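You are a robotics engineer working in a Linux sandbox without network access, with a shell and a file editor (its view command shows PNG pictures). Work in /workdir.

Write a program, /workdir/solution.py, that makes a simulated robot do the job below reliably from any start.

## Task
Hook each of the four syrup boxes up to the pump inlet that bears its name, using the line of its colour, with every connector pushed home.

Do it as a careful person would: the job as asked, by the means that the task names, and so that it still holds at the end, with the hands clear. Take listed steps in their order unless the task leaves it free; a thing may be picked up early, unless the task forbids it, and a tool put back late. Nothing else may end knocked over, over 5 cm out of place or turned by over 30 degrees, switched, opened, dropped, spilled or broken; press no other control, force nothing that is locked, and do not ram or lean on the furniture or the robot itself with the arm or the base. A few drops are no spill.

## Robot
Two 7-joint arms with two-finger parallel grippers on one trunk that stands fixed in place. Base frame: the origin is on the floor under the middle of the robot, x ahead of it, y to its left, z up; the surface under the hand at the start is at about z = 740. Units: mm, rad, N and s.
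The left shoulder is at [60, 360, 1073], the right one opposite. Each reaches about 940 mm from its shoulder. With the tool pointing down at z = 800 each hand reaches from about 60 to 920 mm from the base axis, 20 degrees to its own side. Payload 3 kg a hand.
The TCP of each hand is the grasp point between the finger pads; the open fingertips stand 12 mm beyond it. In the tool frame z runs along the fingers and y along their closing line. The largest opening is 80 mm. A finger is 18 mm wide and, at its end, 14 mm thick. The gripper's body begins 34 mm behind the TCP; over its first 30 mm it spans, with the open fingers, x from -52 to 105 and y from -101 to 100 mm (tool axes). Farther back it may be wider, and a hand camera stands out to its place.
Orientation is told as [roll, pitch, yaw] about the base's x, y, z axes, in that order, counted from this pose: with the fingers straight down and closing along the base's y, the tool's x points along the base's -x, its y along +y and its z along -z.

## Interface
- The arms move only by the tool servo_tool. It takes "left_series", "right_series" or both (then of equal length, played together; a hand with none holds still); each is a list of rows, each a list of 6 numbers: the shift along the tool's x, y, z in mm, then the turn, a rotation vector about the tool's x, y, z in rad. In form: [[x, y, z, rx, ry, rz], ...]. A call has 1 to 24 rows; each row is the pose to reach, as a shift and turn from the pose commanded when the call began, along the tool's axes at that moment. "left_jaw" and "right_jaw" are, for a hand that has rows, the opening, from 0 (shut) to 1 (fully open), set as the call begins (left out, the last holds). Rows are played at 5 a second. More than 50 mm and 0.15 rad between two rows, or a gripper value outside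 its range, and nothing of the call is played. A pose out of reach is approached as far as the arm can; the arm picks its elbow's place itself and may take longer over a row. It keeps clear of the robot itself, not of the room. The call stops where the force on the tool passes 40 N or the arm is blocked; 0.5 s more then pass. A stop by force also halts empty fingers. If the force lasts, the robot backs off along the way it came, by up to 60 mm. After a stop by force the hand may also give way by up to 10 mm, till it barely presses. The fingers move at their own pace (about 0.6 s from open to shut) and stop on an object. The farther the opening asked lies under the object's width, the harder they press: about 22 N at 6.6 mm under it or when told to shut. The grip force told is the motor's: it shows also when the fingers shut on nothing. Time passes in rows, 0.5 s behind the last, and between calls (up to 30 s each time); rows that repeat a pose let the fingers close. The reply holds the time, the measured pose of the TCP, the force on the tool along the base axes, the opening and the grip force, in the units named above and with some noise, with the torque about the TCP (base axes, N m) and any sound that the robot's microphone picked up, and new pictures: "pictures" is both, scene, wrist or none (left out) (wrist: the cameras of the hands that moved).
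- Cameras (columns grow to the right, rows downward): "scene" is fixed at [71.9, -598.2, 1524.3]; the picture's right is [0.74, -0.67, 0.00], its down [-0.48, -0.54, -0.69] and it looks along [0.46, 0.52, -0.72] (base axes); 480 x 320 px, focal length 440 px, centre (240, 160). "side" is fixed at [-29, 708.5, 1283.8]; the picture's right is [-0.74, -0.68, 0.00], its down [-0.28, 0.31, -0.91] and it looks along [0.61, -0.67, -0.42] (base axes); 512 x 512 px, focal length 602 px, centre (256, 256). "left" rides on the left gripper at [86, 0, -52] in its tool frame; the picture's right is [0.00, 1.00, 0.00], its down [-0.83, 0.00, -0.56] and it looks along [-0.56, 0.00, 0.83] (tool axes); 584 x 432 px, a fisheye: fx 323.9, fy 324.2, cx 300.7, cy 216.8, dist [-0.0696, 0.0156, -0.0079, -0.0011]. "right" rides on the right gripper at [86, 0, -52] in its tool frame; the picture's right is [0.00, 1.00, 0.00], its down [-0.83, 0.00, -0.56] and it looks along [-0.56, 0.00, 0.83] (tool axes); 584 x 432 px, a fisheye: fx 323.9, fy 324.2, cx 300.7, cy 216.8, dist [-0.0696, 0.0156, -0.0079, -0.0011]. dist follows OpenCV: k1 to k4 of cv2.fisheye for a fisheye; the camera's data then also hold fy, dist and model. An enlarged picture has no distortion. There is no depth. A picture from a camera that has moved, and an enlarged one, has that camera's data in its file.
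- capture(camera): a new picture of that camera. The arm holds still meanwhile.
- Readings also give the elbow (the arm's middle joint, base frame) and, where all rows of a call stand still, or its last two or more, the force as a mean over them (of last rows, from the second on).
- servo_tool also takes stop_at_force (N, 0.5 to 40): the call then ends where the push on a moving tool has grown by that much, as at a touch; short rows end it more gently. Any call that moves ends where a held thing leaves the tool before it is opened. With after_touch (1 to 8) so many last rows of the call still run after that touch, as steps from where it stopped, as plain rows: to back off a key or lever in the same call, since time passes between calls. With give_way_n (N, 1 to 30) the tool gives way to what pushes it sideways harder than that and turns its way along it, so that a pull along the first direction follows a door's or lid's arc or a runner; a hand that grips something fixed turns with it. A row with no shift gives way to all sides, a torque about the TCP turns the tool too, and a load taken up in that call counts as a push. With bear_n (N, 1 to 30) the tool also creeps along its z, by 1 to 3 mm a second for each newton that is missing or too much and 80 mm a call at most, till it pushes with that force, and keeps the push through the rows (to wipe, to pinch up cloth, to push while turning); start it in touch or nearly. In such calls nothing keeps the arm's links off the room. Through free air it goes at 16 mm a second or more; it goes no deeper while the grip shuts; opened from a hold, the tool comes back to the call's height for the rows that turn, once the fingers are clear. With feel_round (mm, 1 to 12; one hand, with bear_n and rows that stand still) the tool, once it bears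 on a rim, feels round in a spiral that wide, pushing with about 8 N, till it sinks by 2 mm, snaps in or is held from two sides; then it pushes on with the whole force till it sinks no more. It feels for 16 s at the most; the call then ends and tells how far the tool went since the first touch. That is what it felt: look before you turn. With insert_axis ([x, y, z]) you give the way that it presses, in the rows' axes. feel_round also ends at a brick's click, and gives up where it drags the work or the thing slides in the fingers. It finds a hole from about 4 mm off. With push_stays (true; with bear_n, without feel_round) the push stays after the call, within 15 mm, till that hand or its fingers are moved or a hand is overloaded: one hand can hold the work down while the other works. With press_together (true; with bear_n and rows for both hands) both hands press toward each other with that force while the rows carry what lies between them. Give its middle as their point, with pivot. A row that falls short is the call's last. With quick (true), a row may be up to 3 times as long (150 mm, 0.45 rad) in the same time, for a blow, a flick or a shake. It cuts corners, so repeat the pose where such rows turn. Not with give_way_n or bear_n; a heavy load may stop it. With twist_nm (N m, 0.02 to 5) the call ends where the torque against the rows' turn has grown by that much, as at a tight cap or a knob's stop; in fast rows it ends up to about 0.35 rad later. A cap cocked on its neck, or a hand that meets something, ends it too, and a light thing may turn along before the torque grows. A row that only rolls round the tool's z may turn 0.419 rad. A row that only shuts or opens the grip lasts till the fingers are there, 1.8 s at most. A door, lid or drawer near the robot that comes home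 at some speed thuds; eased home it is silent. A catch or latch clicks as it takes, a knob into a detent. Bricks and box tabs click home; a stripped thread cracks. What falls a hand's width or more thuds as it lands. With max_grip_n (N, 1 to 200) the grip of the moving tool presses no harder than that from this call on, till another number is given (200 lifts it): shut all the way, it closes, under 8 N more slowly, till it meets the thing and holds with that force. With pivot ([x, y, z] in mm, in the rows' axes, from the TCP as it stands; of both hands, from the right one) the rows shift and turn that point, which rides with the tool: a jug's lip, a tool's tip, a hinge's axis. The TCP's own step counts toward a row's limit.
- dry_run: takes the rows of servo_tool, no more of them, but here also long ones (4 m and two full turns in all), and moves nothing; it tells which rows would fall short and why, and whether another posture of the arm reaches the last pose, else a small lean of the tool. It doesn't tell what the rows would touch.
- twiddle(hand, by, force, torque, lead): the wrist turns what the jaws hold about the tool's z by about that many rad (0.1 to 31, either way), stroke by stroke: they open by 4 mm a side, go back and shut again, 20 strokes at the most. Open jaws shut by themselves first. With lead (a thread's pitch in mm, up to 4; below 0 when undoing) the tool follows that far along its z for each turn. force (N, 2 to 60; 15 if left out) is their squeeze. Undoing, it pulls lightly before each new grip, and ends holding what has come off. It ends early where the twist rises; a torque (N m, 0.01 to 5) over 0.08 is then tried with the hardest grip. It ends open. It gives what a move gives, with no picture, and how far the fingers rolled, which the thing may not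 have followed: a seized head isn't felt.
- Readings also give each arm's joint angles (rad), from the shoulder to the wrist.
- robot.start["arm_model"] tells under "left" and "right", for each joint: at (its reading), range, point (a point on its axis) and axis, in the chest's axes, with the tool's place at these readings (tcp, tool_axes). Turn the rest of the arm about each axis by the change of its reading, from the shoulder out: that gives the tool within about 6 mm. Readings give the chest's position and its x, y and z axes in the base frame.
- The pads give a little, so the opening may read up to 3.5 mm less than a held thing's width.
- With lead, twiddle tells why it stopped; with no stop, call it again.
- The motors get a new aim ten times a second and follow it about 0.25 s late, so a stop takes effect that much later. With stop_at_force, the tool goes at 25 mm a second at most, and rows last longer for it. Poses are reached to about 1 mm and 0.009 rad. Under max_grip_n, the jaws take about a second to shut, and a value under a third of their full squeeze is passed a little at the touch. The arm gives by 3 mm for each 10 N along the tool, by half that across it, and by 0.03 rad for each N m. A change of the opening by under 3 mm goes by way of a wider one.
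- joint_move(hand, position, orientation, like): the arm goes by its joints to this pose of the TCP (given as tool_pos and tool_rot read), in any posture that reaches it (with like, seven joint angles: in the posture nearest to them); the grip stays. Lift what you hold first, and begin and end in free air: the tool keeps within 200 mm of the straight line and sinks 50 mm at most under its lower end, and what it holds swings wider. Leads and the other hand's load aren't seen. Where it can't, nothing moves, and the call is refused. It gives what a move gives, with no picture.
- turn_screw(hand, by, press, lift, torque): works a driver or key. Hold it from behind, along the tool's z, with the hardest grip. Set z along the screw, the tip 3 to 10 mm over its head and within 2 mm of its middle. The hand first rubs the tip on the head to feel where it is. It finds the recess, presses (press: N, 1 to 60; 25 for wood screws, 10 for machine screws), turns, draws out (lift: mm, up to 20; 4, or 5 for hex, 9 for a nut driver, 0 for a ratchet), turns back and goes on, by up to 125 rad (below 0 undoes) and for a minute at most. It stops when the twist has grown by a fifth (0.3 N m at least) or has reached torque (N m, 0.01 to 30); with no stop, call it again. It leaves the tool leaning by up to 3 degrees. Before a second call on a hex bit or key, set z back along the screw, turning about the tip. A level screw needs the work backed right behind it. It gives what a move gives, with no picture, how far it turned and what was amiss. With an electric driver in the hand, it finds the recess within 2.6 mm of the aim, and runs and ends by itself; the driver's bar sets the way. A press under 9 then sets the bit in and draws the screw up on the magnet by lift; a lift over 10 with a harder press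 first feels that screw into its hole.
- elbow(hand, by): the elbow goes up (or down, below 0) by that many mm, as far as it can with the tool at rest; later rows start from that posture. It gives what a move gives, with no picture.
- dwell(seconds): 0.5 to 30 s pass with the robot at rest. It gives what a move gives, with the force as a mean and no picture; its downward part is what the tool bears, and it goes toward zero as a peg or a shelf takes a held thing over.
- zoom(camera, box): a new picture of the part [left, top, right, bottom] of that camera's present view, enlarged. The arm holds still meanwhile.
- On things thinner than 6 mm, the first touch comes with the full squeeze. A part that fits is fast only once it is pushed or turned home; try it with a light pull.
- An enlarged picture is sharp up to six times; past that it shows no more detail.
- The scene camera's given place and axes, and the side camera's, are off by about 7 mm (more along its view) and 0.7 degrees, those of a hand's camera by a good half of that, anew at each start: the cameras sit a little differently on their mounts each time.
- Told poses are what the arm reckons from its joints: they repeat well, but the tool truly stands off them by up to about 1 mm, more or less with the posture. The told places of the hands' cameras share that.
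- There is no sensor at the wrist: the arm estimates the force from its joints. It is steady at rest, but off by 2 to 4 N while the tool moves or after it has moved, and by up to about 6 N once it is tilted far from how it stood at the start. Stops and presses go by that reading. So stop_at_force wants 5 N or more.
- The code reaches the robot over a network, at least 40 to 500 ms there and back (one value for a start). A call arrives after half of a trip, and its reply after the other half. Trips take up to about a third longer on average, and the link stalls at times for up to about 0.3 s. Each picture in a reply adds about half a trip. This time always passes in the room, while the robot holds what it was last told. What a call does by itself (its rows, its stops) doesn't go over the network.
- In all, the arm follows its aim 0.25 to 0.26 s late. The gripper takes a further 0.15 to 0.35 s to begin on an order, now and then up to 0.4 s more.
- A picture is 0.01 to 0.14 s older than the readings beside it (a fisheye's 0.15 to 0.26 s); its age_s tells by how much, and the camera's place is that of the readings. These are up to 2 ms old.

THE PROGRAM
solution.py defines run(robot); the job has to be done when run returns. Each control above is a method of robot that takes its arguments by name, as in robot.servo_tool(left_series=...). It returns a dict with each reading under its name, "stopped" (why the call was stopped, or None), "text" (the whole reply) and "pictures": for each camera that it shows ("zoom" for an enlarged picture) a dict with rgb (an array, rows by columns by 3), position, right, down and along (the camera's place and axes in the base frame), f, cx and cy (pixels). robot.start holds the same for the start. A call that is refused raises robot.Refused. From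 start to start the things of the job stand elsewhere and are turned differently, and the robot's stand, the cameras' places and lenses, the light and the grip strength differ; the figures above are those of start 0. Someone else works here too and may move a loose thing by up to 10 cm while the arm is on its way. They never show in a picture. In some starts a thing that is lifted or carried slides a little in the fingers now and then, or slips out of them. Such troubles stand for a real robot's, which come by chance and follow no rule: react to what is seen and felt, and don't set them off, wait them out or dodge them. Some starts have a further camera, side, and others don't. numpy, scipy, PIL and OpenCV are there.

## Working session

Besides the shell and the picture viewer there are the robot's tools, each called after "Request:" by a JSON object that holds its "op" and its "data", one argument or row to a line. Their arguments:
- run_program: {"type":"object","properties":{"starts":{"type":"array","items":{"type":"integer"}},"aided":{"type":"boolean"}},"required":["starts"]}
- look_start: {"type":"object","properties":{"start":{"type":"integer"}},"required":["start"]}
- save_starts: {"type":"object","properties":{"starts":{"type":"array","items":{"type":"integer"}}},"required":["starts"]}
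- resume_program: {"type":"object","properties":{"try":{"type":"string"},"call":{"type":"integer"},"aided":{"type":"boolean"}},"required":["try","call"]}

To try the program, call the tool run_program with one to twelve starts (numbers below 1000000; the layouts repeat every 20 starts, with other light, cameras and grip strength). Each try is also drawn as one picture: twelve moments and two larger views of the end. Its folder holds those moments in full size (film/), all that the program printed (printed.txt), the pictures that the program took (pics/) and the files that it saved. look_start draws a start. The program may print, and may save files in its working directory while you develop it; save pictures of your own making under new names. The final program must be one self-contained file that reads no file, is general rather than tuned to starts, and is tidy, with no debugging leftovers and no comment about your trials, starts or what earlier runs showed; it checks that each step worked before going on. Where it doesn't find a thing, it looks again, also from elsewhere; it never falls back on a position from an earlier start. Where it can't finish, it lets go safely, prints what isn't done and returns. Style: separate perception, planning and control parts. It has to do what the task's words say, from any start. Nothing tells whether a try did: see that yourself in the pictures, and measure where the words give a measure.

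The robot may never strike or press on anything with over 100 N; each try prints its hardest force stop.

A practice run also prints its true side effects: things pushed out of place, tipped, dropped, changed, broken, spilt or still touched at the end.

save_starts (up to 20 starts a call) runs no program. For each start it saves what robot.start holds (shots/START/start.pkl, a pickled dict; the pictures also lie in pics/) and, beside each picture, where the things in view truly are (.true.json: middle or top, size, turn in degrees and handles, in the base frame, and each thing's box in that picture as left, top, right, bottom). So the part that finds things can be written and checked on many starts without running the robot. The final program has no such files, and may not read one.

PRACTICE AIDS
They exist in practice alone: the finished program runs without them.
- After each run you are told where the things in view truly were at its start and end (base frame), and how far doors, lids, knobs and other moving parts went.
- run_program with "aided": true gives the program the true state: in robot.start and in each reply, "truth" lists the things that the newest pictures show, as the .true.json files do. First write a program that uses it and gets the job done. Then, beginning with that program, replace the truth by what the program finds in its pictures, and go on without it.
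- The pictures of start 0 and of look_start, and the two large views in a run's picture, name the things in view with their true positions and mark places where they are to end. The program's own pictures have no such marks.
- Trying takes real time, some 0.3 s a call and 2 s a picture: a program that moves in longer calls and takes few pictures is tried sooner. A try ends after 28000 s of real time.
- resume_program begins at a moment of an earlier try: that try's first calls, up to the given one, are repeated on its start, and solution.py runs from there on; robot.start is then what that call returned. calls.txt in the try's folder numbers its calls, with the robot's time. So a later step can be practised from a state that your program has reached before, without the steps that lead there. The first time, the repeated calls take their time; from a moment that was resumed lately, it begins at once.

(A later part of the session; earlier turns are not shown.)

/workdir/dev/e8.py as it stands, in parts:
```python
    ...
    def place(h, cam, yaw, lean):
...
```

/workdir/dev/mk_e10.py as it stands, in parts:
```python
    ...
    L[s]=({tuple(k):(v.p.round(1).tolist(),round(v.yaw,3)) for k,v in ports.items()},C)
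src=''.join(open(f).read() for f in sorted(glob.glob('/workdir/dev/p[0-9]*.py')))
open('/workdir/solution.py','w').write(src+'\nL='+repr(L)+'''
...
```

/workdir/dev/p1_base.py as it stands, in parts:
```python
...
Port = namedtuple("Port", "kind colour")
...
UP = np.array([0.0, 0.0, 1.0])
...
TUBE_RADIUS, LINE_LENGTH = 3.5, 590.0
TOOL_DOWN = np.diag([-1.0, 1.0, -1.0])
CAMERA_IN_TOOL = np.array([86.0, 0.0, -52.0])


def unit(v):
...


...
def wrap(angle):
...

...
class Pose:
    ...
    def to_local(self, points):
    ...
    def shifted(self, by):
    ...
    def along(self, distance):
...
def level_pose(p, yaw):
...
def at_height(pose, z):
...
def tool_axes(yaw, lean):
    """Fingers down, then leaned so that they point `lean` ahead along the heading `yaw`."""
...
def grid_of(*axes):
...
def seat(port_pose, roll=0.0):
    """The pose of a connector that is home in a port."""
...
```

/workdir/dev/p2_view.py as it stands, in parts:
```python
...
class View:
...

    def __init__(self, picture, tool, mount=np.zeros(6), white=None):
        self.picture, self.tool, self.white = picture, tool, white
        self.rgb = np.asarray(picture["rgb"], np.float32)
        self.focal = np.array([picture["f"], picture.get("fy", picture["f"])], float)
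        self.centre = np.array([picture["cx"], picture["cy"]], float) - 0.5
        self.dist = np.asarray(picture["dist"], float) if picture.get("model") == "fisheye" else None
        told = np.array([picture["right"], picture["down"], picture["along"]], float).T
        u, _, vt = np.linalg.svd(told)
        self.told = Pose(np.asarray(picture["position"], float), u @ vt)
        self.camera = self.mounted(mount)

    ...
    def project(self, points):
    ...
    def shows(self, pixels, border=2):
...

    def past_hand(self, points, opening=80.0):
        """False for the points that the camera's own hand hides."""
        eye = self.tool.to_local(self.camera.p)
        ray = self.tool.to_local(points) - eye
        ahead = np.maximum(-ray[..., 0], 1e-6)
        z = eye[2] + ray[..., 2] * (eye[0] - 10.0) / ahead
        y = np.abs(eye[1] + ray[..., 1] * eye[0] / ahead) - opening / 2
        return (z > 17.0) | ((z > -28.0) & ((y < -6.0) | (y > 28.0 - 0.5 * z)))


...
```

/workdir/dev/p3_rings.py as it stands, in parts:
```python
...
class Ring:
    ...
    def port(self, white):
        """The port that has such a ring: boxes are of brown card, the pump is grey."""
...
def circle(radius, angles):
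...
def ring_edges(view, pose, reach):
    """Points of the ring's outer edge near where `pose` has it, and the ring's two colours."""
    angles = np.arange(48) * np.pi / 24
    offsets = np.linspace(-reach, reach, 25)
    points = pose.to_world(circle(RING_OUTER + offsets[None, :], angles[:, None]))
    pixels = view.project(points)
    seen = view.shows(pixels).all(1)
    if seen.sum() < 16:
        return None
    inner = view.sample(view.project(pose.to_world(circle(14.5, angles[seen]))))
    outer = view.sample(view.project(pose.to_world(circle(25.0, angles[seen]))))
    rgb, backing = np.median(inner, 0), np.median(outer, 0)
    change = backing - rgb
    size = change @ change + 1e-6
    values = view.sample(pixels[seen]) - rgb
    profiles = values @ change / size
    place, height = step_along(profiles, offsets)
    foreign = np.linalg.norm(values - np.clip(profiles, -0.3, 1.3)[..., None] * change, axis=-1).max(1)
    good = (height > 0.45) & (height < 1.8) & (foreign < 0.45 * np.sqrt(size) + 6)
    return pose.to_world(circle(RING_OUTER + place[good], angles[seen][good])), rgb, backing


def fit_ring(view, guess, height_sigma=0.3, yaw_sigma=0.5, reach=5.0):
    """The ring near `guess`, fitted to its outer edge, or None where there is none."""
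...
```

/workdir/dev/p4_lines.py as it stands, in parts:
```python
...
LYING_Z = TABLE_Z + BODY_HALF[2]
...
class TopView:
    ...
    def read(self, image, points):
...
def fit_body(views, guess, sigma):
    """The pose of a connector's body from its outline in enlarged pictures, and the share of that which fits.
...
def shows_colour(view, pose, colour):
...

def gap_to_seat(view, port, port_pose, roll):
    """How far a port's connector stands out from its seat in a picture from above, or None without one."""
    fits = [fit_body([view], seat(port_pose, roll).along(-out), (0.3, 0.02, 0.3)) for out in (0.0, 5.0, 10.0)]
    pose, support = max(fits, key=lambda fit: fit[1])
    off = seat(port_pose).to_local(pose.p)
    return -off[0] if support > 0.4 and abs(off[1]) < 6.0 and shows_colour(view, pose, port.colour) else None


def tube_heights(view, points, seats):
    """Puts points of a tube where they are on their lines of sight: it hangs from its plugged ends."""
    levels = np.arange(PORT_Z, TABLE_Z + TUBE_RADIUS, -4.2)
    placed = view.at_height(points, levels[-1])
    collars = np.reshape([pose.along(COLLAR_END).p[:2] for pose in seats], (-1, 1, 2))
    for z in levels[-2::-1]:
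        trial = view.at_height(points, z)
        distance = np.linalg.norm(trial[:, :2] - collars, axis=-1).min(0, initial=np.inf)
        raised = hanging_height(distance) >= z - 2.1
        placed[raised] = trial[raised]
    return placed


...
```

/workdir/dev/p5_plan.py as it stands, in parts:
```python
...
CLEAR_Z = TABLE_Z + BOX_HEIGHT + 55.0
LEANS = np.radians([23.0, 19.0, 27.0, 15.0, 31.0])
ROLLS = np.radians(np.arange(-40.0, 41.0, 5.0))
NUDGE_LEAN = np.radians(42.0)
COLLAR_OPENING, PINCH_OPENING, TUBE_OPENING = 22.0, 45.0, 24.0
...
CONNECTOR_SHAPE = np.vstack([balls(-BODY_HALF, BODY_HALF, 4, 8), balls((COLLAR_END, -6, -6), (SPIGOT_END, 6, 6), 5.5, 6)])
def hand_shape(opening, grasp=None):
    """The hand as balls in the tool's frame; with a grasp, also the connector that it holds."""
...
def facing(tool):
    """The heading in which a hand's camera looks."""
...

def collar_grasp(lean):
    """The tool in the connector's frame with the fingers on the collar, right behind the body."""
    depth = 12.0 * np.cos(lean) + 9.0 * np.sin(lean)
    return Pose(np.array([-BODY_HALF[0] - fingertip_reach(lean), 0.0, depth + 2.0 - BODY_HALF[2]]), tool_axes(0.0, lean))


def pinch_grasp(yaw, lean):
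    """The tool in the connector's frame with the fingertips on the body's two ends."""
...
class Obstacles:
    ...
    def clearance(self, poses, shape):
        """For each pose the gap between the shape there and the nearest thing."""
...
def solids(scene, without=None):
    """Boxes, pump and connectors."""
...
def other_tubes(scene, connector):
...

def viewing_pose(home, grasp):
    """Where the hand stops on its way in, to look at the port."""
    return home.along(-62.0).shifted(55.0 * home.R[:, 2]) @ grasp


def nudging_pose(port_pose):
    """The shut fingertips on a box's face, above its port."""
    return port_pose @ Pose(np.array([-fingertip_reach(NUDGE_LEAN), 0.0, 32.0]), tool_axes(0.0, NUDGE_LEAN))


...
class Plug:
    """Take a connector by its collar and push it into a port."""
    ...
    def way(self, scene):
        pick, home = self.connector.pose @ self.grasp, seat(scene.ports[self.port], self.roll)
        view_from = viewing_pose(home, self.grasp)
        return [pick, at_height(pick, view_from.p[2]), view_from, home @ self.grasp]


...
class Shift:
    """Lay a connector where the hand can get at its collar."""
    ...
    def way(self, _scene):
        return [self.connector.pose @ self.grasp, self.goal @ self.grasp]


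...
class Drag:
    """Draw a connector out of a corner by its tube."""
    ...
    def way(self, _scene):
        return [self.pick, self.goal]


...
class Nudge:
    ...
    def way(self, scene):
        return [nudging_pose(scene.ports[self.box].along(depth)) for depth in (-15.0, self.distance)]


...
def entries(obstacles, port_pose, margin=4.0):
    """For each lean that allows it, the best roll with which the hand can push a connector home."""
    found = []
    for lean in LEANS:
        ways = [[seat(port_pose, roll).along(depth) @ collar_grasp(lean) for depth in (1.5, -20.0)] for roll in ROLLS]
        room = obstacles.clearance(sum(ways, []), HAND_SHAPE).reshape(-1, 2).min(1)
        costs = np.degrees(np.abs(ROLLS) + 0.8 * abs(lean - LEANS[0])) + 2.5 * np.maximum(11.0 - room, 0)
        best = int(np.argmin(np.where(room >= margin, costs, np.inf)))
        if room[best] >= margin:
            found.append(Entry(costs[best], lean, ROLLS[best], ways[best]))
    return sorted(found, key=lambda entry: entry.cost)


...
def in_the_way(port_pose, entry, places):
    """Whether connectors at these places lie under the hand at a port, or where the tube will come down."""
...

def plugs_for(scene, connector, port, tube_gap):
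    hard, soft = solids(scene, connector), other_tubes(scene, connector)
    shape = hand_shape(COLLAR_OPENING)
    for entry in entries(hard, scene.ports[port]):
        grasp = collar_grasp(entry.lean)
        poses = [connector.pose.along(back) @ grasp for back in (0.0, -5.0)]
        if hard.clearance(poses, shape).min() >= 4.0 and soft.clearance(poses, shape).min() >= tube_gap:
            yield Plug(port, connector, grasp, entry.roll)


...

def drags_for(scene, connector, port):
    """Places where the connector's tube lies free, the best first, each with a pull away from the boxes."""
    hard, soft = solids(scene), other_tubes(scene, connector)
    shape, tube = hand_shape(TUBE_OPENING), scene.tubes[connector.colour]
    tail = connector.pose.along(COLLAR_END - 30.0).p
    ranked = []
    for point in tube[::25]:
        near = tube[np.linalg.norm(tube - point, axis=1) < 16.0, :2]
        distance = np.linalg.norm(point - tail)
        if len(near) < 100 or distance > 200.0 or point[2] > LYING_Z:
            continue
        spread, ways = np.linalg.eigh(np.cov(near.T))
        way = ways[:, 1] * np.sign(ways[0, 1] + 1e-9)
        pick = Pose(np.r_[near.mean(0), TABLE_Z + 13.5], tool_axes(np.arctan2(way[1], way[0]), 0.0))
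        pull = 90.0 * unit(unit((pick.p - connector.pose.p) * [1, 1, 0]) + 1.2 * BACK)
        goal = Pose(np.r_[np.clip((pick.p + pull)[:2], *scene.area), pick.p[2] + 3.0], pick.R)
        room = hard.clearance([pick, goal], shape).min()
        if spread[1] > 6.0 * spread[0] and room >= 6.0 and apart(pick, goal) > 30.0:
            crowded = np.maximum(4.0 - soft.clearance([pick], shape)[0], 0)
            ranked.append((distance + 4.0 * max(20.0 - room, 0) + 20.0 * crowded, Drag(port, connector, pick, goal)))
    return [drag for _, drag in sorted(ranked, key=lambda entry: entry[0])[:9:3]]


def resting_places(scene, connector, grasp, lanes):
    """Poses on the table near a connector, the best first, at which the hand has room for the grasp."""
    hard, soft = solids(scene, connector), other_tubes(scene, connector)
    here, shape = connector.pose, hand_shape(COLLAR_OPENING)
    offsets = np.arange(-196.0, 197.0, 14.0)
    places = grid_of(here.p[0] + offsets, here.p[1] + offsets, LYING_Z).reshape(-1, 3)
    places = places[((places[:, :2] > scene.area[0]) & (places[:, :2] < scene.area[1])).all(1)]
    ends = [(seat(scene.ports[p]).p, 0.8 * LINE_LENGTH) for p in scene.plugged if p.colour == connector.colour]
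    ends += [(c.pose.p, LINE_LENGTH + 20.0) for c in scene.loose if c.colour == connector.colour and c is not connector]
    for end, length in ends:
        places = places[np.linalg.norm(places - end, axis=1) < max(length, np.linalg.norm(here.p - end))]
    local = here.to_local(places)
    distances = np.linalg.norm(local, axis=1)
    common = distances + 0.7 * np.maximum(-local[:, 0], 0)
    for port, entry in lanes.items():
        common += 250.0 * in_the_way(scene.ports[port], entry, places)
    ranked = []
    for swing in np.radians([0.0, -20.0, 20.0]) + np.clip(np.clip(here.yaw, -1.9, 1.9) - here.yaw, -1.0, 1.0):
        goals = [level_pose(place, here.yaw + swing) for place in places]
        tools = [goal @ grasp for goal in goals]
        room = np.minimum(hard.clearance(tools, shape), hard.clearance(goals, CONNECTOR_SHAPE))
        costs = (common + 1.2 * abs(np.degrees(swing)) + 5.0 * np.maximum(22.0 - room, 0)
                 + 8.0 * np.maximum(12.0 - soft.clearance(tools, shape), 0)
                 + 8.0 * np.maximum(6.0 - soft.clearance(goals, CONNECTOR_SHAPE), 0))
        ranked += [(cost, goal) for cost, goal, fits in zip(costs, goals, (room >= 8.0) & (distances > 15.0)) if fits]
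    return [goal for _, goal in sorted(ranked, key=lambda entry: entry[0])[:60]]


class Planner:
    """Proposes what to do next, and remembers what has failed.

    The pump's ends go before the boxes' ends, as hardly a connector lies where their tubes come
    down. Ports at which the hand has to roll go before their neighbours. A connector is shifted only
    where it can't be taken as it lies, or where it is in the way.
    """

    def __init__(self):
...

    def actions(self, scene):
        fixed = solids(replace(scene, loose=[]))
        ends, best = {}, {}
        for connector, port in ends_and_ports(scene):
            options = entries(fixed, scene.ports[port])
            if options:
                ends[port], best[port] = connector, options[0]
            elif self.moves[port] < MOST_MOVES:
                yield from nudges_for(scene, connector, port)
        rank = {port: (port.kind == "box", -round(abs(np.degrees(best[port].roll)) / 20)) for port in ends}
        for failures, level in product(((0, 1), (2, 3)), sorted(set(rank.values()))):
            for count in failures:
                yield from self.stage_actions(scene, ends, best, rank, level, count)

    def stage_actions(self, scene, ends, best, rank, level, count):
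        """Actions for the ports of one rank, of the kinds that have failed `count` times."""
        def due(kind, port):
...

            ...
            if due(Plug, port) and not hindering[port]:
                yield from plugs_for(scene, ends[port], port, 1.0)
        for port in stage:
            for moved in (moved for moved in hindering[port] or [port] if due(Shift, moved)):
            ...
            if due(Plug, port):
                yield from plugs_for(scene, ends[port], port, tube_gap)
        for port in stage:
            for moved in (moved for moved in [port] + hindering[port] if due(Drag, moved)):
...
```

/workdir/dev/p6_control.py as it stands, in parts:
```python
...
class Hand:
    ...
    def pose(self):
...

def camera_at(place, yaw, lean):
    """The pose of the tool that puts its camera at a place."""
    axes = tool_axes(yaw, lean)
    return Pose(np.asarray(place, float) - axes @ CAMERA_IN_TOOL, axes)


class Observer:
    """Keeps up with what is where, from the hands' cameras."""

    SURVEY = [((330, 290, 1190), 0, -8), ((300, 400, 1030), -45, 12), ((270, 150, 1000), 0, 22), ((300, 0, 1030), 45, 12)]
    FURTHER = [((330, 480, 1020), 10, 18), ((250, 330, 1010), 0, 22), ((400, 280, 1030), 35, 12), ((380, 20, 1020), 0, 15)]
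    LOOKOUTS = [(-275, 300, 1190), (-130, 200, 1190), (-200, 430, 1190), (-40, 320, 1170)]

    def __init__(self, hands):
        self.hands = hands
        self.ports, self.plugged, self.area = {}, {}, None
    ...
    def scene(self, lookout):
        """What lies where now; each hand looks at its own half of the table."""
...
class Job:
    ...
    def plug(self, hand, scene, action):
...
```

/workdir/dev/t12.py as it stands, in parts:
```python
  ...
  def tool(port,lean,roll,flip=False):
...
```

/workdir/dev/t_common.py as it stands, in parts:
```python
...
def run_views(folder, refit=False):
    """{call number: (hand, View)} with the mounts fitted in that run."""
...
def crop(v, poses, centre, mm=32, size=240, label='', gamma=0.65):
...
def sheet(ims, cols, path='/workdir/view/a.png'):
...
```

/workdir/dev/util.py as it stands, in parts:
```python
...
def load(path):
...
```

```bash
cd /workdir && python3 - <<'EOF'
def sub(p, old, new, n=1):
    s=open(p).read(); assert s.count(old)>=1, (p, old); open(p,'w').write(s.replace(old,new) if n==0 else s.replace(old,new,n))
P2,P3,P4,P5,P6=('dev/p2_view.py','dev/p3_rings.py','dev/p4_lines.py','dev/p5_plan.py','dev/p6_control.py')
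sub(P2,'''white=None):
        self.picture, self.tool, self.white = picture, tool, white''','''white=None, opening=80.0):
        self.picture, self.tool, self.white, self.opening = picture, tool, white, opening''')
sub(P2,"def past_hand(self, points, opening=80.0):","def past_hand(self, points):")
sub(P2,"/ ahead) - opening / 2","/ ahead) - self.opening / 2")
sub(P3,'''    seen = view.shows(pixels).all(1)
    if seen.sum() < 16:''','''    seen = view.shows(pixels).all(1) & view.past_hand(points[:, 12])
    if seen.sum() < 16:''')
sub(P3,'''    rgb, backing = np.median(inner, 0), np.median(outer, 0)
''','''    backing = np.median(outer, 0)
    odd = np.linalg.norm(outer - backing, axis=1)
    rgb = np.median(inner[odd <= np.percentile(odd, 65)], 0)
''')
EOF
cat > dev/t33.py <<'EOF'
import sys; sys.path.insert(0,'/workdir/dev')
from t_common import *
for f in sys.argv[1:]:
    V=run_views(f,True); L=open(f'/workdir/runs/{f}/trace.txt').read().split('\n')
    ports={}
    for l in L:
        if ' ports ' in l:
            for m in re.finditer(r'(\w+):(\w+) P\((\S+) (\S+) (\S+) y(\S+)',l): ports[Port(m[1],m[2])]=level_pose([float(m[k]) for k in (3,4,5)],np.radians(float(m[6])))
        m=re.match(r' *(\d+) choose  -> \[\w+ Plug\((\w+):(\w+) .* (\S+)\)\]',l)
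        if m: port=Port(m[2],m[3]); roll=float(m[4])
        m=re.match(r' *(\d+) take_by_collar  ->',l)
        if m:
            k=min(k for k in V if k>int(m[1])); v=V[k][1]; v.opening=9.0
            r=fit_ring(v,ports[port],yaw_sigma=0.005)
            print(f[-2:],k,port.kind,port.colour,None if r is None else (ports[port].to_local(r.pose.p),round(r.support,2)),end=' ')
            if r: ports[port]=r.pose
        m=re.match(r' *(\d+) gap  -> (\S+)',l)
        if m:
            v=V[int(m[1])][1]; fits=fit_body([v],seat(ports[port],roll),(0.3,0.02,0.3))
            print('gap',m[2],'now %.2f'%gap_to_seat(v,port,ports[port],roll),'%.2f'%fits[1],seat(ports[port]).to_local(fits[0].p))
        elif 'plug SETBACK the port' in l or 'plug SETBACK the conn' in l: print()
EOF
python3 dev/t33.py 013_start11 013_start0 013_start2 013_start8
```

```text
11 45 pump red (array([ 0.79,  1.34, -0.35]), np.float64(0.35)) gap 1.23 now 0.96 0.53 [-0.96  0.32  0.07]
11 116 pump brown (array([ 1.14, -0.09,  0.12]), np.float64(0.6)) gap 2.05 now 1.93 0.99 [-1.93  0.66  0.03]
11 164 pump green None 
11 188 pump green (array([ 0.64,  1.16, -0.46]), np.float64(0.48)) gap 1.05 now 0.60 0.51 [-0.6  -0.32  0.07]
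11 649 box brown (array([-1.34,  0.58, -0.27]), np.float64(0.48)) gap 0.81 now 0.58 0.50 [-0.49 -1.39  0.04]
11 720 box green (array([ 1.05, -0.22,  0.04]), np.float64(0.4)) gap 2.17 now 2.34 0.88 [-2.34  0.42  0.05]
11 750 box red (array([ 0.05, -1.12,  0.06]), np.float64(0.42)) gap 1.46 now 1.60 0.48 [-1.89 -1.15  0.01]
t0 44 pump green (array([ 1.92, -0.37, -0.01]), np.float64(0.94)) gap 1.68 now 0.64 0.83 [-0.63 -1.09  0.05]
t0 133 pump brown (array([ 0.54, -0.09, -0.12]), np.float64(0.52)) gap 3.35 now 1.55 0.59 [-1.22  1.54  0.04]
t0 163 pump red (array([ 0.16, -0.15, -0.03]), np.float64(0.42)) gap 2.92 now 1.77 0.85 [-1.77 -0.23  0.04]
t0 271 pump orange (array([-1.5 , -0.33, -0.11]), np.float64(0.65)) gap 2.45 now 1.86 0.84 [-1.74  0.91 -0.05]
t0 343 box green (array([ 1.14, -0.41, -0.04]), np.float64(0.4)) gap 1.71 now 1.58 0.89 [-1.58  0.4  -0.01]
t0 372 box red (array([ 1.31,  0.14, -0.17]), np.float64(0.35)) gap 0.51 now 0.95 0.45 [1.48 0.8  0.02]
t0 541 box brown (array([-0.26,  1.23,  0.02]), np.float64(0.38)) gap 1.50 now 1.44 0.86 [-1.44 -2.29  0.01]
t2 45 pump green (array([ 2.16,  2.29, -0.17]), np.float64(0.73)) gap 1.73 now 2.47 0.88 [-2.47 -0.46  0.12]
t2 72 pump brown (array([1.98, 0.86, 0.34]), np.float64(0.94)) gap 0.30 now 2.02 0.88 [-2.02 -0.22 -0.04]
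t2 126 pump red (array([ 1.38,  1.34, -0.04]), np.float64(0.42)) 
t2 159 pump red (array([0.27, 0.27, 0.02]), np.float64(0.42)) gap 1.68 now 1.19 0.51 [-1.19 -1.32  0.03]
t2 395 box brown (array([ 1.41,  0.29, -0.04]), np.float64(0.46)) gap 0.87 now 1.08 0.80 [-1.08  1.3   0.02]
t2 427 box red (array([ 1.27,  1.37, -0.05]), np.float64(0.35)) gap 1.58 now 1.86 0.85 [-1.88  0.01  0.05]
t2 535 box green (array([1.7 , 1.57, 0.03]), np.float64(0.35)) gap 2.21 now 2.68 0.88 [-2.49 -0.64  0.09]
t8 45 pump brown (array([ 0.71, -0.25,  0.02]), np.float64(0.44)) gap 1.34 now 1.61 0.88 [-1.61 -0.79 -0.  ]
t8 94 pump red (array([-0.05,  0.46, -0.11]), np.float64(0.4)) 
t8 201 pump green (array([ 0.01,  0.57, -0.17]), np.float64(0.85)) gap 1.62 now 1.25 0.50 [-1.25  1.6   0.08]
t8 371 pump red (array([ 0.34,  0.01, -0.05]), np.float64(0.38)) gap 1.01 now 1.26 0.50 [-1.16 -2.19  0.04]
t8 571 box red (array([ 0.48, -0.93, -0.01]), np.float64(0.4)) gap 1.33 now 1.49 0.82 [-1.49  0.53  0.05]
t8 817 box brown (array([1.69, 0.42, 0.22]), np.float64(0.81)) gap 1.78 now 1.93 0.84 [-1.96  0.3   0.04]
```

```bash
cd /workdir && cat > dev/t34.py <<'EOF'
import sys; sys.path.insert(0,'/workdir/dev')
from t_common import *
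ims=[];ims2=[]
for f,want in (('013_start11',(45,164,188,750)),('013_start0',(133,372))):
    V=run_views(f,True); L=open(f'/workdir/runs/{f}/trace.txt').read().split('\n')
    ports={}
    for l in L:
        if ' ports ' in l:
            for m in re.finditer(r'(\w+):(\w+) P\((\S+) (\S+) (\S+) y(\S+)',l): ports[Port(m[1],m[2])]=level_pose([float(m[k]) for k in (3,4,5)],np.radians(float(m[6])))
        m=re.match(r' *(\d+) choose  -> \[\w+ Plug\((\w+):(\w+) .* (\S+)\)\]',l)
        if m: port=Port(m[2],m[3]); roll=float(m[4])
        m=re.match(r' *(\d+) take_by_collar  ->',l)
        if m:
            k=min(k for k in V if k>int(m[1])); v=V[k][1]; v.opening=9.0
            r=fit_ring(v,ports[port],yaw_sigma=0.005)
            if k in want:
                im=(255*(v.rgb/255)**0.7).astype(np.uint8).copy(); e=ring_edges(v,ports[port],4.0)
                for u in v.project(e[0]): cv2.circle(im,(int(u[0]),int(u[1])),3,(0,0,255),-1)
                ims.append(cv2.resize(im,(300,300)))
            if r: ports[port]=r.pose
        m=re.match(r' *(\d+) gap  -> (\S+)',l)
        if m and k in want:
            v=V[int(m[1])][1]; p,s=fit_body([v],seat(ports[port],roll),(0.3,0.02,0.3))
            im=crop(v,[(p,(0,0,255))],p.p,36,300,'%.2f'%s); ims2.append(im)
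sheet(ims+ims2,6)
EOF
python3 dev/t34.py
```

```text
(no output)
```

View /workdir/view/a.png

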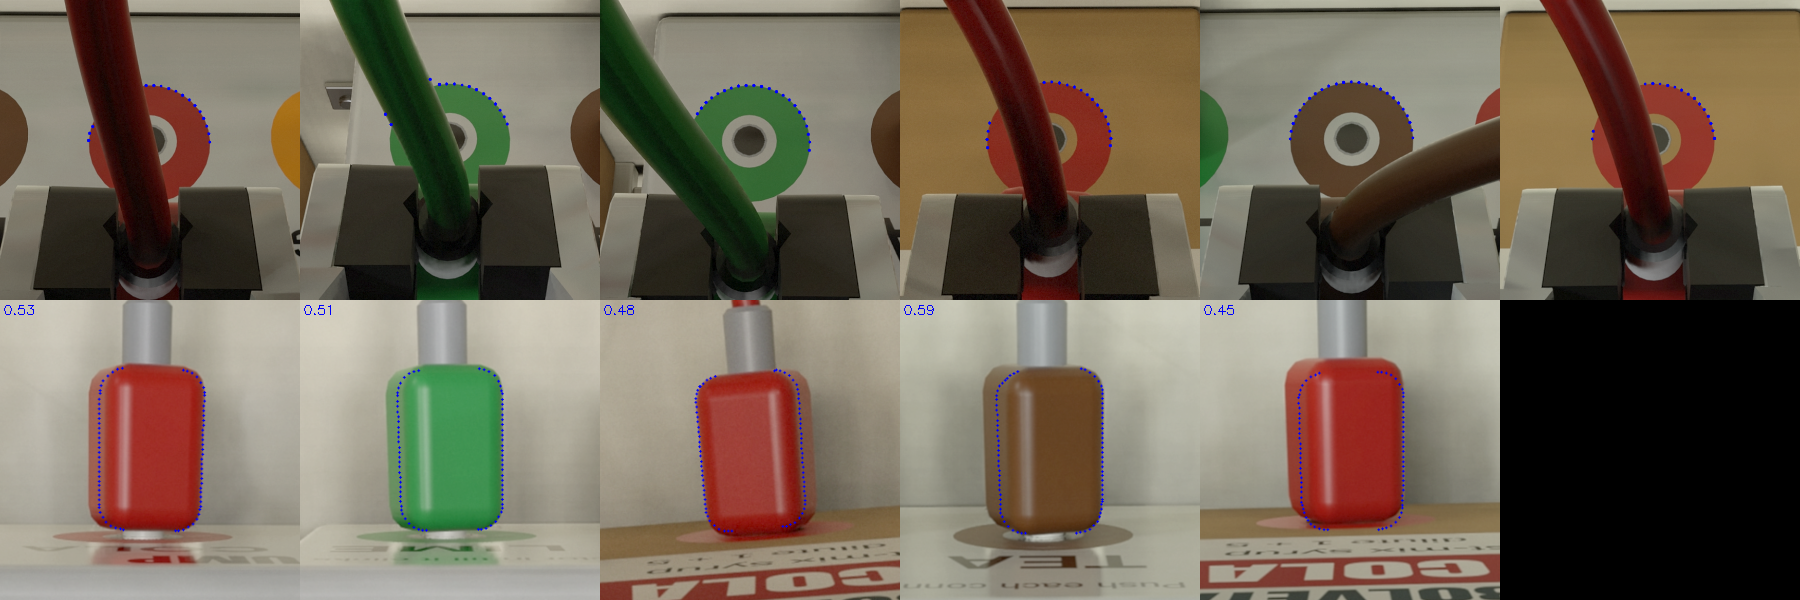

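```bash
cd /workdir && for s in 11 0 2 8; do grep -B1 " gap  " runs/013_start$s/trace.txt | grep -oE "TRUE.*|gap.*" | paste - - | tr '\n' ';'; echo; done; python3 - <<'EOF'
import pickle,json
log=pickle.load(open('/workdir/runs/013_start11/log.pkl','rb'))[1]
print(log[53][2]['truth'])
EOF
grep -n "snap\|pop" runs/013_start11/calls.txt | head -3
```

```text
TRUE red [569.  64. 789.] y-2	gap  -> 1.23;TRUE brown [569.   3. 790.] y0	gap  -> 2.05;TRUE green [569. -57. 789.] y0	gap  -> 1.05;TRUE brown [ 560. -325.  790.] y-4	gap  -> 0.81;TRUE green [570. 258. 791.] y0	gap  -> 2.17;TRUE red [554. 381. 790.] y8	gap  -> 1.46;
TRUE green [ 670. -107.  790.] y0	gap  -> 1.68;TRUE brown [669. -47. 790.] y0	gap  -> 3.35;TRUE red [670.  13. 790.] y1	gap  -> 2.92;TRUE orange [669.  73. 790.] y1	gap  -> 2.45;TRUE green [626. 171. 790.] y8	gap  -> 1.71;TRUE red [663. 357. 791.] y2	gap  -> 0.51;TRUE brown [ 656. -365.  789.] y3	gap  -> 1.50;
TRUE green [ 569. -157.  789.] y-1	gap  -> 1.73;TRUE brown [570. -97. 790.] y0	gap  -> 0.30;TRUE red [570. -37. 790.] y-1	gap  -> 1.68;TRUE brown [ 560. -413.  790.] y-34	gap  -> 0.87;TRUE red [540. 298. 790.] y7	gap  -> 1.58;TRUE green [537. 161. 790.] y2	gap  -> 2.21;
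TRUE brown [620. -47. 790.] y1	gap  -> 1.34;TRUE green [ 619. -107.  789.] y0	gap  -> 1.62;TRUE red [619.  12. 790.] y2	gap  -> 1.01;TRUE red [614. 351. 790.] y4	gap  -> 1.33;TRUE brown [ 619. -384.  790.] y3	gap  -> 1.78;
[{'name': 'orange syrup line', 'centre': [324.0, -9.0, 744.0], 'corners': [[316.0, 259.0, 751.0], [327.0, -277.0, 751.0], [327.0, -277.0, 751.0], [316.0, 259.0, 751.0]], 'top_z': 751.0}, {'name': 'orange connector', 'centre': [316.0, 286.0, 751.0], 'size': [22.0, 22.0, 58.0], 'yaw': 1.0, 'tilt': 90, 'foot_top_z': [740.0, 762.0]}, {'name': 'orange connector', 'centre': [328.0, -304.0, 751.0], 'size': [22.0, 22.0, 58.0], 'yaw': -179.0, 'tilt': 90, 'foot_top_z': [740.0, 762.0]}, {'name': 'red syrup line', 'centre': [406.0, 204.0, 751.0], 'corners': [[445.0, 430.0, 751.0], [425.0, 75.0, 756.0], [542.0, 64.0, 788.0], [445.0, 430.0, 751.0]], 'top_z': 788.0}, {'name': 'red connector', 'centre': [454.0, 456.0, 751.0], 'size': [22.0, 22.0, 58.0], 'yaw': -20.0, 'tilt': 90, 'foot_top_z': [740.0, 762.0]}, {'name': 'red connector', 'centre': [569.0, 64.0, 789.0], 'size': [22.0, 22.0, 58.0], 'yaw': -92.0, 'tilt': 92, 'foot_top_z': [774.0, 804.0]}, {'name': 'brown syrup line', 'centre': [473.0, 123.0, 744.0], 'corners': [[443.0, -143.0, 751.0], [443.0, -143.0, 751.0], [499.0, 390.0, 751.0], [499.0, 390.0, 751.0]], 'top_z': 751.0}, {'name': 'brown connector', 'centre': [502.0, 417.0, 751.0], 'size': [22.0, 22.0, 58.0], 'yaw': -6.0, 'tilt': 90, 'foot_top_z': [740.0, 762.0]}, {'name': 'brown connector', 'centre': [440.0, -170.0, 751.0], 'size': [22.0, 22.0, 58.0], 'yaw': 174.0, 'tilt': 90, 'foot_top_z': [740.0, 762.0]}, {'name': 'green syrup line', 'centre': [502.0, -45.0, 744.0], 'corners': [[476.0, -312.0, 751.0], [476.0, -312.0, 751.0], [525.0, 222.0, 751.0], [525.0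, 222.0, 751.0]], 'top_z': 751.0}, {'name': 'green connector', 'centre': [527.0, 249.0, 751.0], 'size': [22.0, 22.0, 58.0], 'yaw': -5.0, 'tilt': 90, 'foot_top_z': [740.0, 762.0]}, {'name': 'green connector', 'centre': [473.0, -338.0, 751.0], 'size': [22.0, 22.0, 58.0], 'yaw': 175.0, 'tilt': 90, 'foot_top_z': [740.0, 762.0]}, {'name': 'lime syrup box', 'centre': [670.0, 258.0, 835.0], 'size': [110.0, 170.0, 190.0], 'yaw': -90.0, 'tilt': 0, 'foot_top_z': [740.0, 930.0]}, {'name': 'orange syrup box', 'centre': [670.0, -192.0, 835.0], 'size': [110.0, 170.0, 190.0], 'yaw': -90.0, 'tilt': 0, 'foot_top_z': [740.0, 930.0]}, {'name': 'cola syrup box', 'centre': [653.0, 395.0, 835.0], 'size': [110.0, 170.0, 190.0], 'yaw': -82.0, 'tilt': 0, 'foot_top_z': [740.0, 930.0]}, {'name': 'tea syrup box', 'centre': [660.0, -331.0, 835.0], 'size': [110.0, 170.0, 190.0], 'yaw': -93.0, 'tilt': 0, 'foot_top_z': [740.0, 930.0]}]
```

```bash
cd /workdir && cat > dev/ed.py <<'EOF'
P1,P2,P3,P4,P5,P6=['/workdir/dev/'+f for f in ('p1_base.py','p2_view.py','p3_rings.py','p4_lines.py','p5_plan.py','p6_control.py')]
def sub(p, old, new):
    s=open(p).read(); assert s.count(old)==1, (p, s.count(old), old); open(p,'w').write(s.replace(old,new))
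def between(p, a, b, new):
    s=open(p).read(); i=s.index(a); j=s.index(b,i+1) if b else len(s); open(p,'w').write(s[:i]+new+s[j:])
EOF
cd dev && python3 - <<'EOF'
from ed import *
sub(P2,"(z > 17.0)","(z > 14.0)")
between(P4,"def gap_to_seat","def tube_heights",'''def gap_to_seat(view, port, port_pose, roll):
    """How far a port's connector stands out from its seat in a picture from above, or None without one."""
    guesses = [seat(port_pose, roll + twist).along(-out) for out in (1.0, 7.0) for twist in (-0.3, 0.0, 0.3)]
    pose, support = max((fit_body([view], guess, (0.3, 0.02, 0.3)) for guess in guesses), key=lambda fit: fit[1])
    off = seat(port_pose).to_local(pose.p)
    return -off[0] if support > 0.4 and abs(off[1]) < 6.0 and shows_colour(view, pose, port.colour) else None


''')
sub(P1,"CAMERA_IN_TOOL = np.array([86.0, 0.0, -52.0])\n","CAMERA_IN_TOOL = np.array([86.0, 0.0, -52.0])\nSHOULDERS, WRIST_LENGTH = np.array([[60.0, 360.0], [60.0, -360.0]]), 207.0\n")

# ---------------- planning
sub(P5,'''def collar_grasp(lean):''','''def camera_at(place, yaw, lean):
    """The pose of the tool that puts its camera at a place."""
    axes = tool_axes(yaw, lean)
    return Pose(np.asarray(place, float) - axes @ CAMERA_IN_TOOL, axes)


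def cramp(tools):
    """For each pose of a tool, by how much the wrist is nearer to a shoulder than the arm likes."""
    pointing = np.array([tool.R[:2, 2] for tool in tools])[:, None]
    outward = np.array([tool.p[:2] for tool in tools])[:, None] - WRIST_LENGTH * pointing - SHOULDERS
    needed = 305.0 + 550.0 * np.maximum(np.sum(pointing * unit(outward), -1) - 0.34, 0)
    return np.maximum(needed - np.linalg.norm(outward, axis=-1), 0).max(1)


def collar_grasp(lean):''')
between(P5,"def viewing_pose","def nudging_pose",'''def overhead_pose(pose, grasp):
    """From where a hand looks straight down on a connector that it is going to take."""
    return camera_at(at_height(pose, CLEAR_Z + 75.0).p, facing(pose @ grasp), np.radians(-15.0))


def viewing_pose(home, grasp):
    """Where the hand stops on its way in, to look at the port."""
    return home.along(-55.0).shifted(60.0 * home.R[:, 2]) @ grasp


def way_down(pose, grasp):
    return [overhead_pose(pose, grasp), at_height(pose @ grasp, CLEAR_Z), (pose @ grasp).shifted(-3.0 * UP)]


''')
sub(P5,'''        pick, home = self.connector.pose @ self.grasp, seat(scene.ports[self.port], self.roll)
        view_from = viewing_pose(home, self.grasp)
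        return [pick, at_height(pick, view_from.p[2]), view_from, home @ self.grasp]
''','''        home = seat(scene.ports[self.port], self.roll)
        view_from, way = viewing_pose(home, self.grasp), way_down(self.connector.pose.along(-5.0), self.grasp)
        return way + [at_height(way[-1], view_from.p[2]), view_from, home.along(-28.0) @ self.grasp, home @ self.grasp]
''')
sub(P5,'''        return [self.connector.pose @ self.grasp, self.goal @ self.grasp]
''','''        way, goal = way_down(self.connector.pose, self.grasp), self.goal @ self.grasp
        return way + [way[-1].shifted(35.0 * UP), goal.shifted(35.0 * UP), goal]
''')
sub(P5,"        return [self.pick, self.goal]\n","        return [at_height(self.pick, CLEAR_Z), self.pick, self.goal]\n")
sub(P5,'''        return [nudging_pose(scene.ports[self.box].along(depth)) for depth in (-15.0, self.distance)]
''','''        start, end = (nudging_pose(scene.ports[self.box].along(depth)) for depth in (-15.0, self.distance))
        return [at_height(start, CLEAR_Z), start, end, start]
''')
sub(P5,'''        costs = np.degrees(np.abs(ROLLS) + 0.8 * abs(lean - LEANS[0])) + 2.5 * np.maximum(11.0 - room, 0)
''','''        costs = (np.degrees(np.abs(ROLLS) + 0.8 * abs(lean - LEANS[0])) + 2.5 * np.maximum(11.0 - room, 0)
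                 + cramp([viewing_pose(seat(port_pose, roll), collar_grasp(lean)) for roll in ROLLS]))
''')
between(P5,"def plugs_for","def drags_for",'''def plugs_for(scene, connector, port, tube_gap, most_cramp):
    hard, soft = solids(scene, connector), other_tubes(scene, connector)
    shape = hand_shape(COLLAR_OPENING)
    for entry in entries(hard, scene.ports[port]):
        grasp = collar_grasp(entry.lean)
        poses = [connector.pose.along(back) @ grasp for back in (0.0, -5.0)]
        if (hard.clearance(poses, shape).min() >= 4.0 and soft.clearance(poses, shape).min() >= tube_gap
                and cramp(poses).max() <= most_cramp):
            yield Plug(port, connector, grasp, entry.roll)


def shifts_for(scene, connector, port, lean, lanes):
    """Ways to lay the connector where it can be taken by its collar, out of the way of the given entries."""
    hard, soft = solids(scene, connector), other_tubes(scene, connector)
    here, shape = connector.pose, hand_shape(PINCH_OPENING)
    options = list(product((-np.pi / 2, np.pi / 2), np.radians([0, -10, 10, -20, 20]), PINCH_LEANS))
    grasps = [pinch_grasp(side + skew, tilt) for side, skew, tilt in options]
    poses = [here @ grasp for grasp in grasps]
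    room = hard.clearance(poses, shape)
    costs = (np.degrees([abs(skew) + 0.2 * abs(tilt - PINCH_LEANS[0]) + 0.3 * abs(wrap(here.yaw + side))
                         for side, skew, tilt in options]) + 0.5 * cramp(poses)
             + 3.0 * np.maximum(12.0 - room, 0) + 3.0 * np.maximum(2.0 - soft.clearance(poses, shape), 0))
    usable = [k for k in np.argsort(costs) if room[k] >= 3.0][:3]
    goals = resting_places(scene, connector, collar_grasp(lean), lanes) if usable else []
    for k in usable if goals else ():
        tools = [goal @ pinch_grasp(options[k][0], options[k][2]) for goal in goals]
        free = hard.clearance(tools, shape) >= 5.0
        if free.any():
            best = np.argmin(np.where(free, np.arange(len(goals)) + cramp(tools), np.inf))
            yield Shift(port, connector, grasps[k], goals[best])


''')
sub(P5,"NUDGE_LEAN =","PINCH_LEANS = np.radians([10.0, 20.0, 28.0, 33.0, 0.0, -10.0, -20.0, -30.0])\nNUDGE_LEAN =")
sub(P5,"            ranked.append((distance + 4.0 * max(20.0 - room, 0) + 20.0 * crowded, Drag(port, connector, pick, goal)))",
"            cost = distance + 4.0 * max(20.0 - room, 0) + 20.0 * crowded + 3.0 * cramp([pick, goal]).max()\n            ranked.append((cost, Drag(port, connector, pick, goal)))")
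between(P5,"def resting_places","class Planner",'''def resting_places(scene, connector, grasp, lanes):
    """Poses on the table near a connector, the best first, at which the hand has room for the grasp.

    A connector trails its stiff tube: wherever it is laid, it turns toward where that comes from.
    """
    hard, soft = solids(scene, connector), other_tubes(scene, connector)
    here, shape = connector.pose, hand_shape(COLLAR_OPENING)
    offsets = np.arange(-196.0, 197.0, 14.0)
    places = grid_of(here.p[0] + offsets, here.p[1] + offsets, LYING_Z).reshape(-1, 3)
    places = places[((places[:, :2] > scene.area[0]) & (places[:, :2] < scene.area[1])).all(1)]
    ends = [(seat(scene.ports[p]).p, 0.8 * LINE_LENGTH) for p in scene.plugged if p.colour == connector.colour]
    ends += [(c.pose.p, LINE_LENGTH + 20.0) for c in scene.loose if c.colour == connector.colour and c is not connector]
    for end, length in ends:
        places = places[np.linalg.norm(places - end, axis=1) < max(length, np.linalg.norm(here.p - end))]
    local = here.to_local(places)
    distances = np.linalg.norm(local, axis=1)
    trailing = here.yaw + 0.6 * np.arctan2(local[:, 1], np.maximum(local[:, 0] + 170.0, 100.0))
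    goals = [level_pose(place, yaw) for place, yaw in zip(places, trailing)]
    costs = distances + 0.7 * np.maximum(-local[:, 0], 0) + 5.0 * np.degrees(np.maximum(np.abs(trailing) - 1.75, 0))
    costs += 8.0 * np.maximum(6.0 - soft.clearance(goals, CONNECTOR_SHAPE), 0)
    for port, entry in lanes.items():
        costs += 250.0 * in_the_way(scene.ports[port], entry, places)
    room = hard.clearance(goals, CONNECTOR_SHAPE)
    for twist in (-0.2, 0.2):
        tools = [goal @ level_pose(np.zeros(3), twist) @ grasp for goal in goals]
        room = np.minimum(room, hard.clearance(tools, shape))
        costs += 4.0 * np.maximum(14.0 - soft.clearance(tools, shape), 0) + 1.5 * cramp(tools)
    costs += 5.0 * np.maximum(22.0 - room, 0)
    return [goals[k] for k in np.argsort(costs) if room[k] >= 5.0 and distances[k] > 15.0][:60]


''')
sub(P5,'''                yield from plugs_for(scene, ends[port], port, 1.0)
''','''                yield from self.least_tried(plugs_for(scene, ends[port], port, 1.0, 25.0))
''')
sub(P5,'''                yield from plugs_for(scene, ends[port], port, tube_gap)
''','''                yield from self.least_tried(plugs_for(scene, ends[port], port, tube_gap, np.inf))
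''')
sub(P5,'''    def actions(self, scene):''','''    def least_tried(self, plugs):
        def tries(plug):
            return sum(isinstance(action, Plug) and action.port == plug.port and np.allclose(action.grasp.R, plug.grasp.R)
                       for action in self.failed)

        return sorted(plugs, key=lambda plug: tries(plug) // 2)

    def actions(self, scene):''')
EOF
cd .. && python3 dev/t33.py 013_start11 013_start0 | cut -c1-120
```

```text
11 45 pump red (array([ 0.83,  1.32, -0.43]), np.float64(0.44)) gap 1.23 now 0.87 0.53 [-0.99  0.33  0.07]
11 116 pump brown (array([ 1.14, -0.1 ,  0.12]), np.float64(0.69)) gap 2.05 now 1.93 0.99 [-1.92  0.68  0.03]
11 164 pump green (array([-0.02,  1.11, -0.25]), np.float64(0.35)) 
11 188 pump green (array([ 1.17,  0.06, -0.47]), np.float64(0.54)) gap 1.05 now 0.98 0.51 [-1.1  -0.3   0.07]
11 649 box brown (array([-1.26,  0.59, -0.34]), np.float64(0.54)) gap 0.81 now 0.66 0.50 [-0.58 -1.4   0.04]
11 720 box green (array([ 1.01, -0.22,  0.07]), np.float64(0.44)) gap 2.17 now 2.16 0.88 [-2.3   0.41  0.04]
11 750 box red (array([ 0.02, -1.12,  0.08]), np.float64(0.5)) gap 1.46 now 1.53 0.72 [0.58 0.43 0.04]
t0 44 pump green (array([ 1.9 , -0.37, -0.01]), np.float64(1.0)) gap 1.68 now 0.59 0.83 [-0.62 -1.09  0.05]
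t0 133 pump brown (array([ 0.6 , -0.11, -0.22]), np.float64(0.58)) gap 3.35 now 1.07 0.59 [-1.24  1.55  0.04]
t0 163 pump red (array([ 0.16, -0.15, -0.03]), np.float64(0.5)) gap 2.92 now 1.79 0.85 [-1.78 -0.23  0.04]
t0 271 pump orange (array([-1.5 , -0.33, -0.14]), np.float64(0.67)) gap 2.45 now 1.62 0.84 [-1.71  0.93 -0.05]
t0 343 box green (array([ 1.16, -0.4 , -0.1 ]), np.float64(0.44)) gap 1.71 now 1.55 0.89 [-1.58  0.36 -0.01]
t0 372 box red (array([ 1.37,  0.14, -0.26]), np.float64(0.44)) gap 0.51 now 1.04 0.45 [1.45 0.8  0.02]
t0 541 box brown (array([-0.3 ,  1.24,  0.04]), np.float64(0.42)) gap 1.50 now 1.66 0.86 [-1.41 -2.28  0.01]
```

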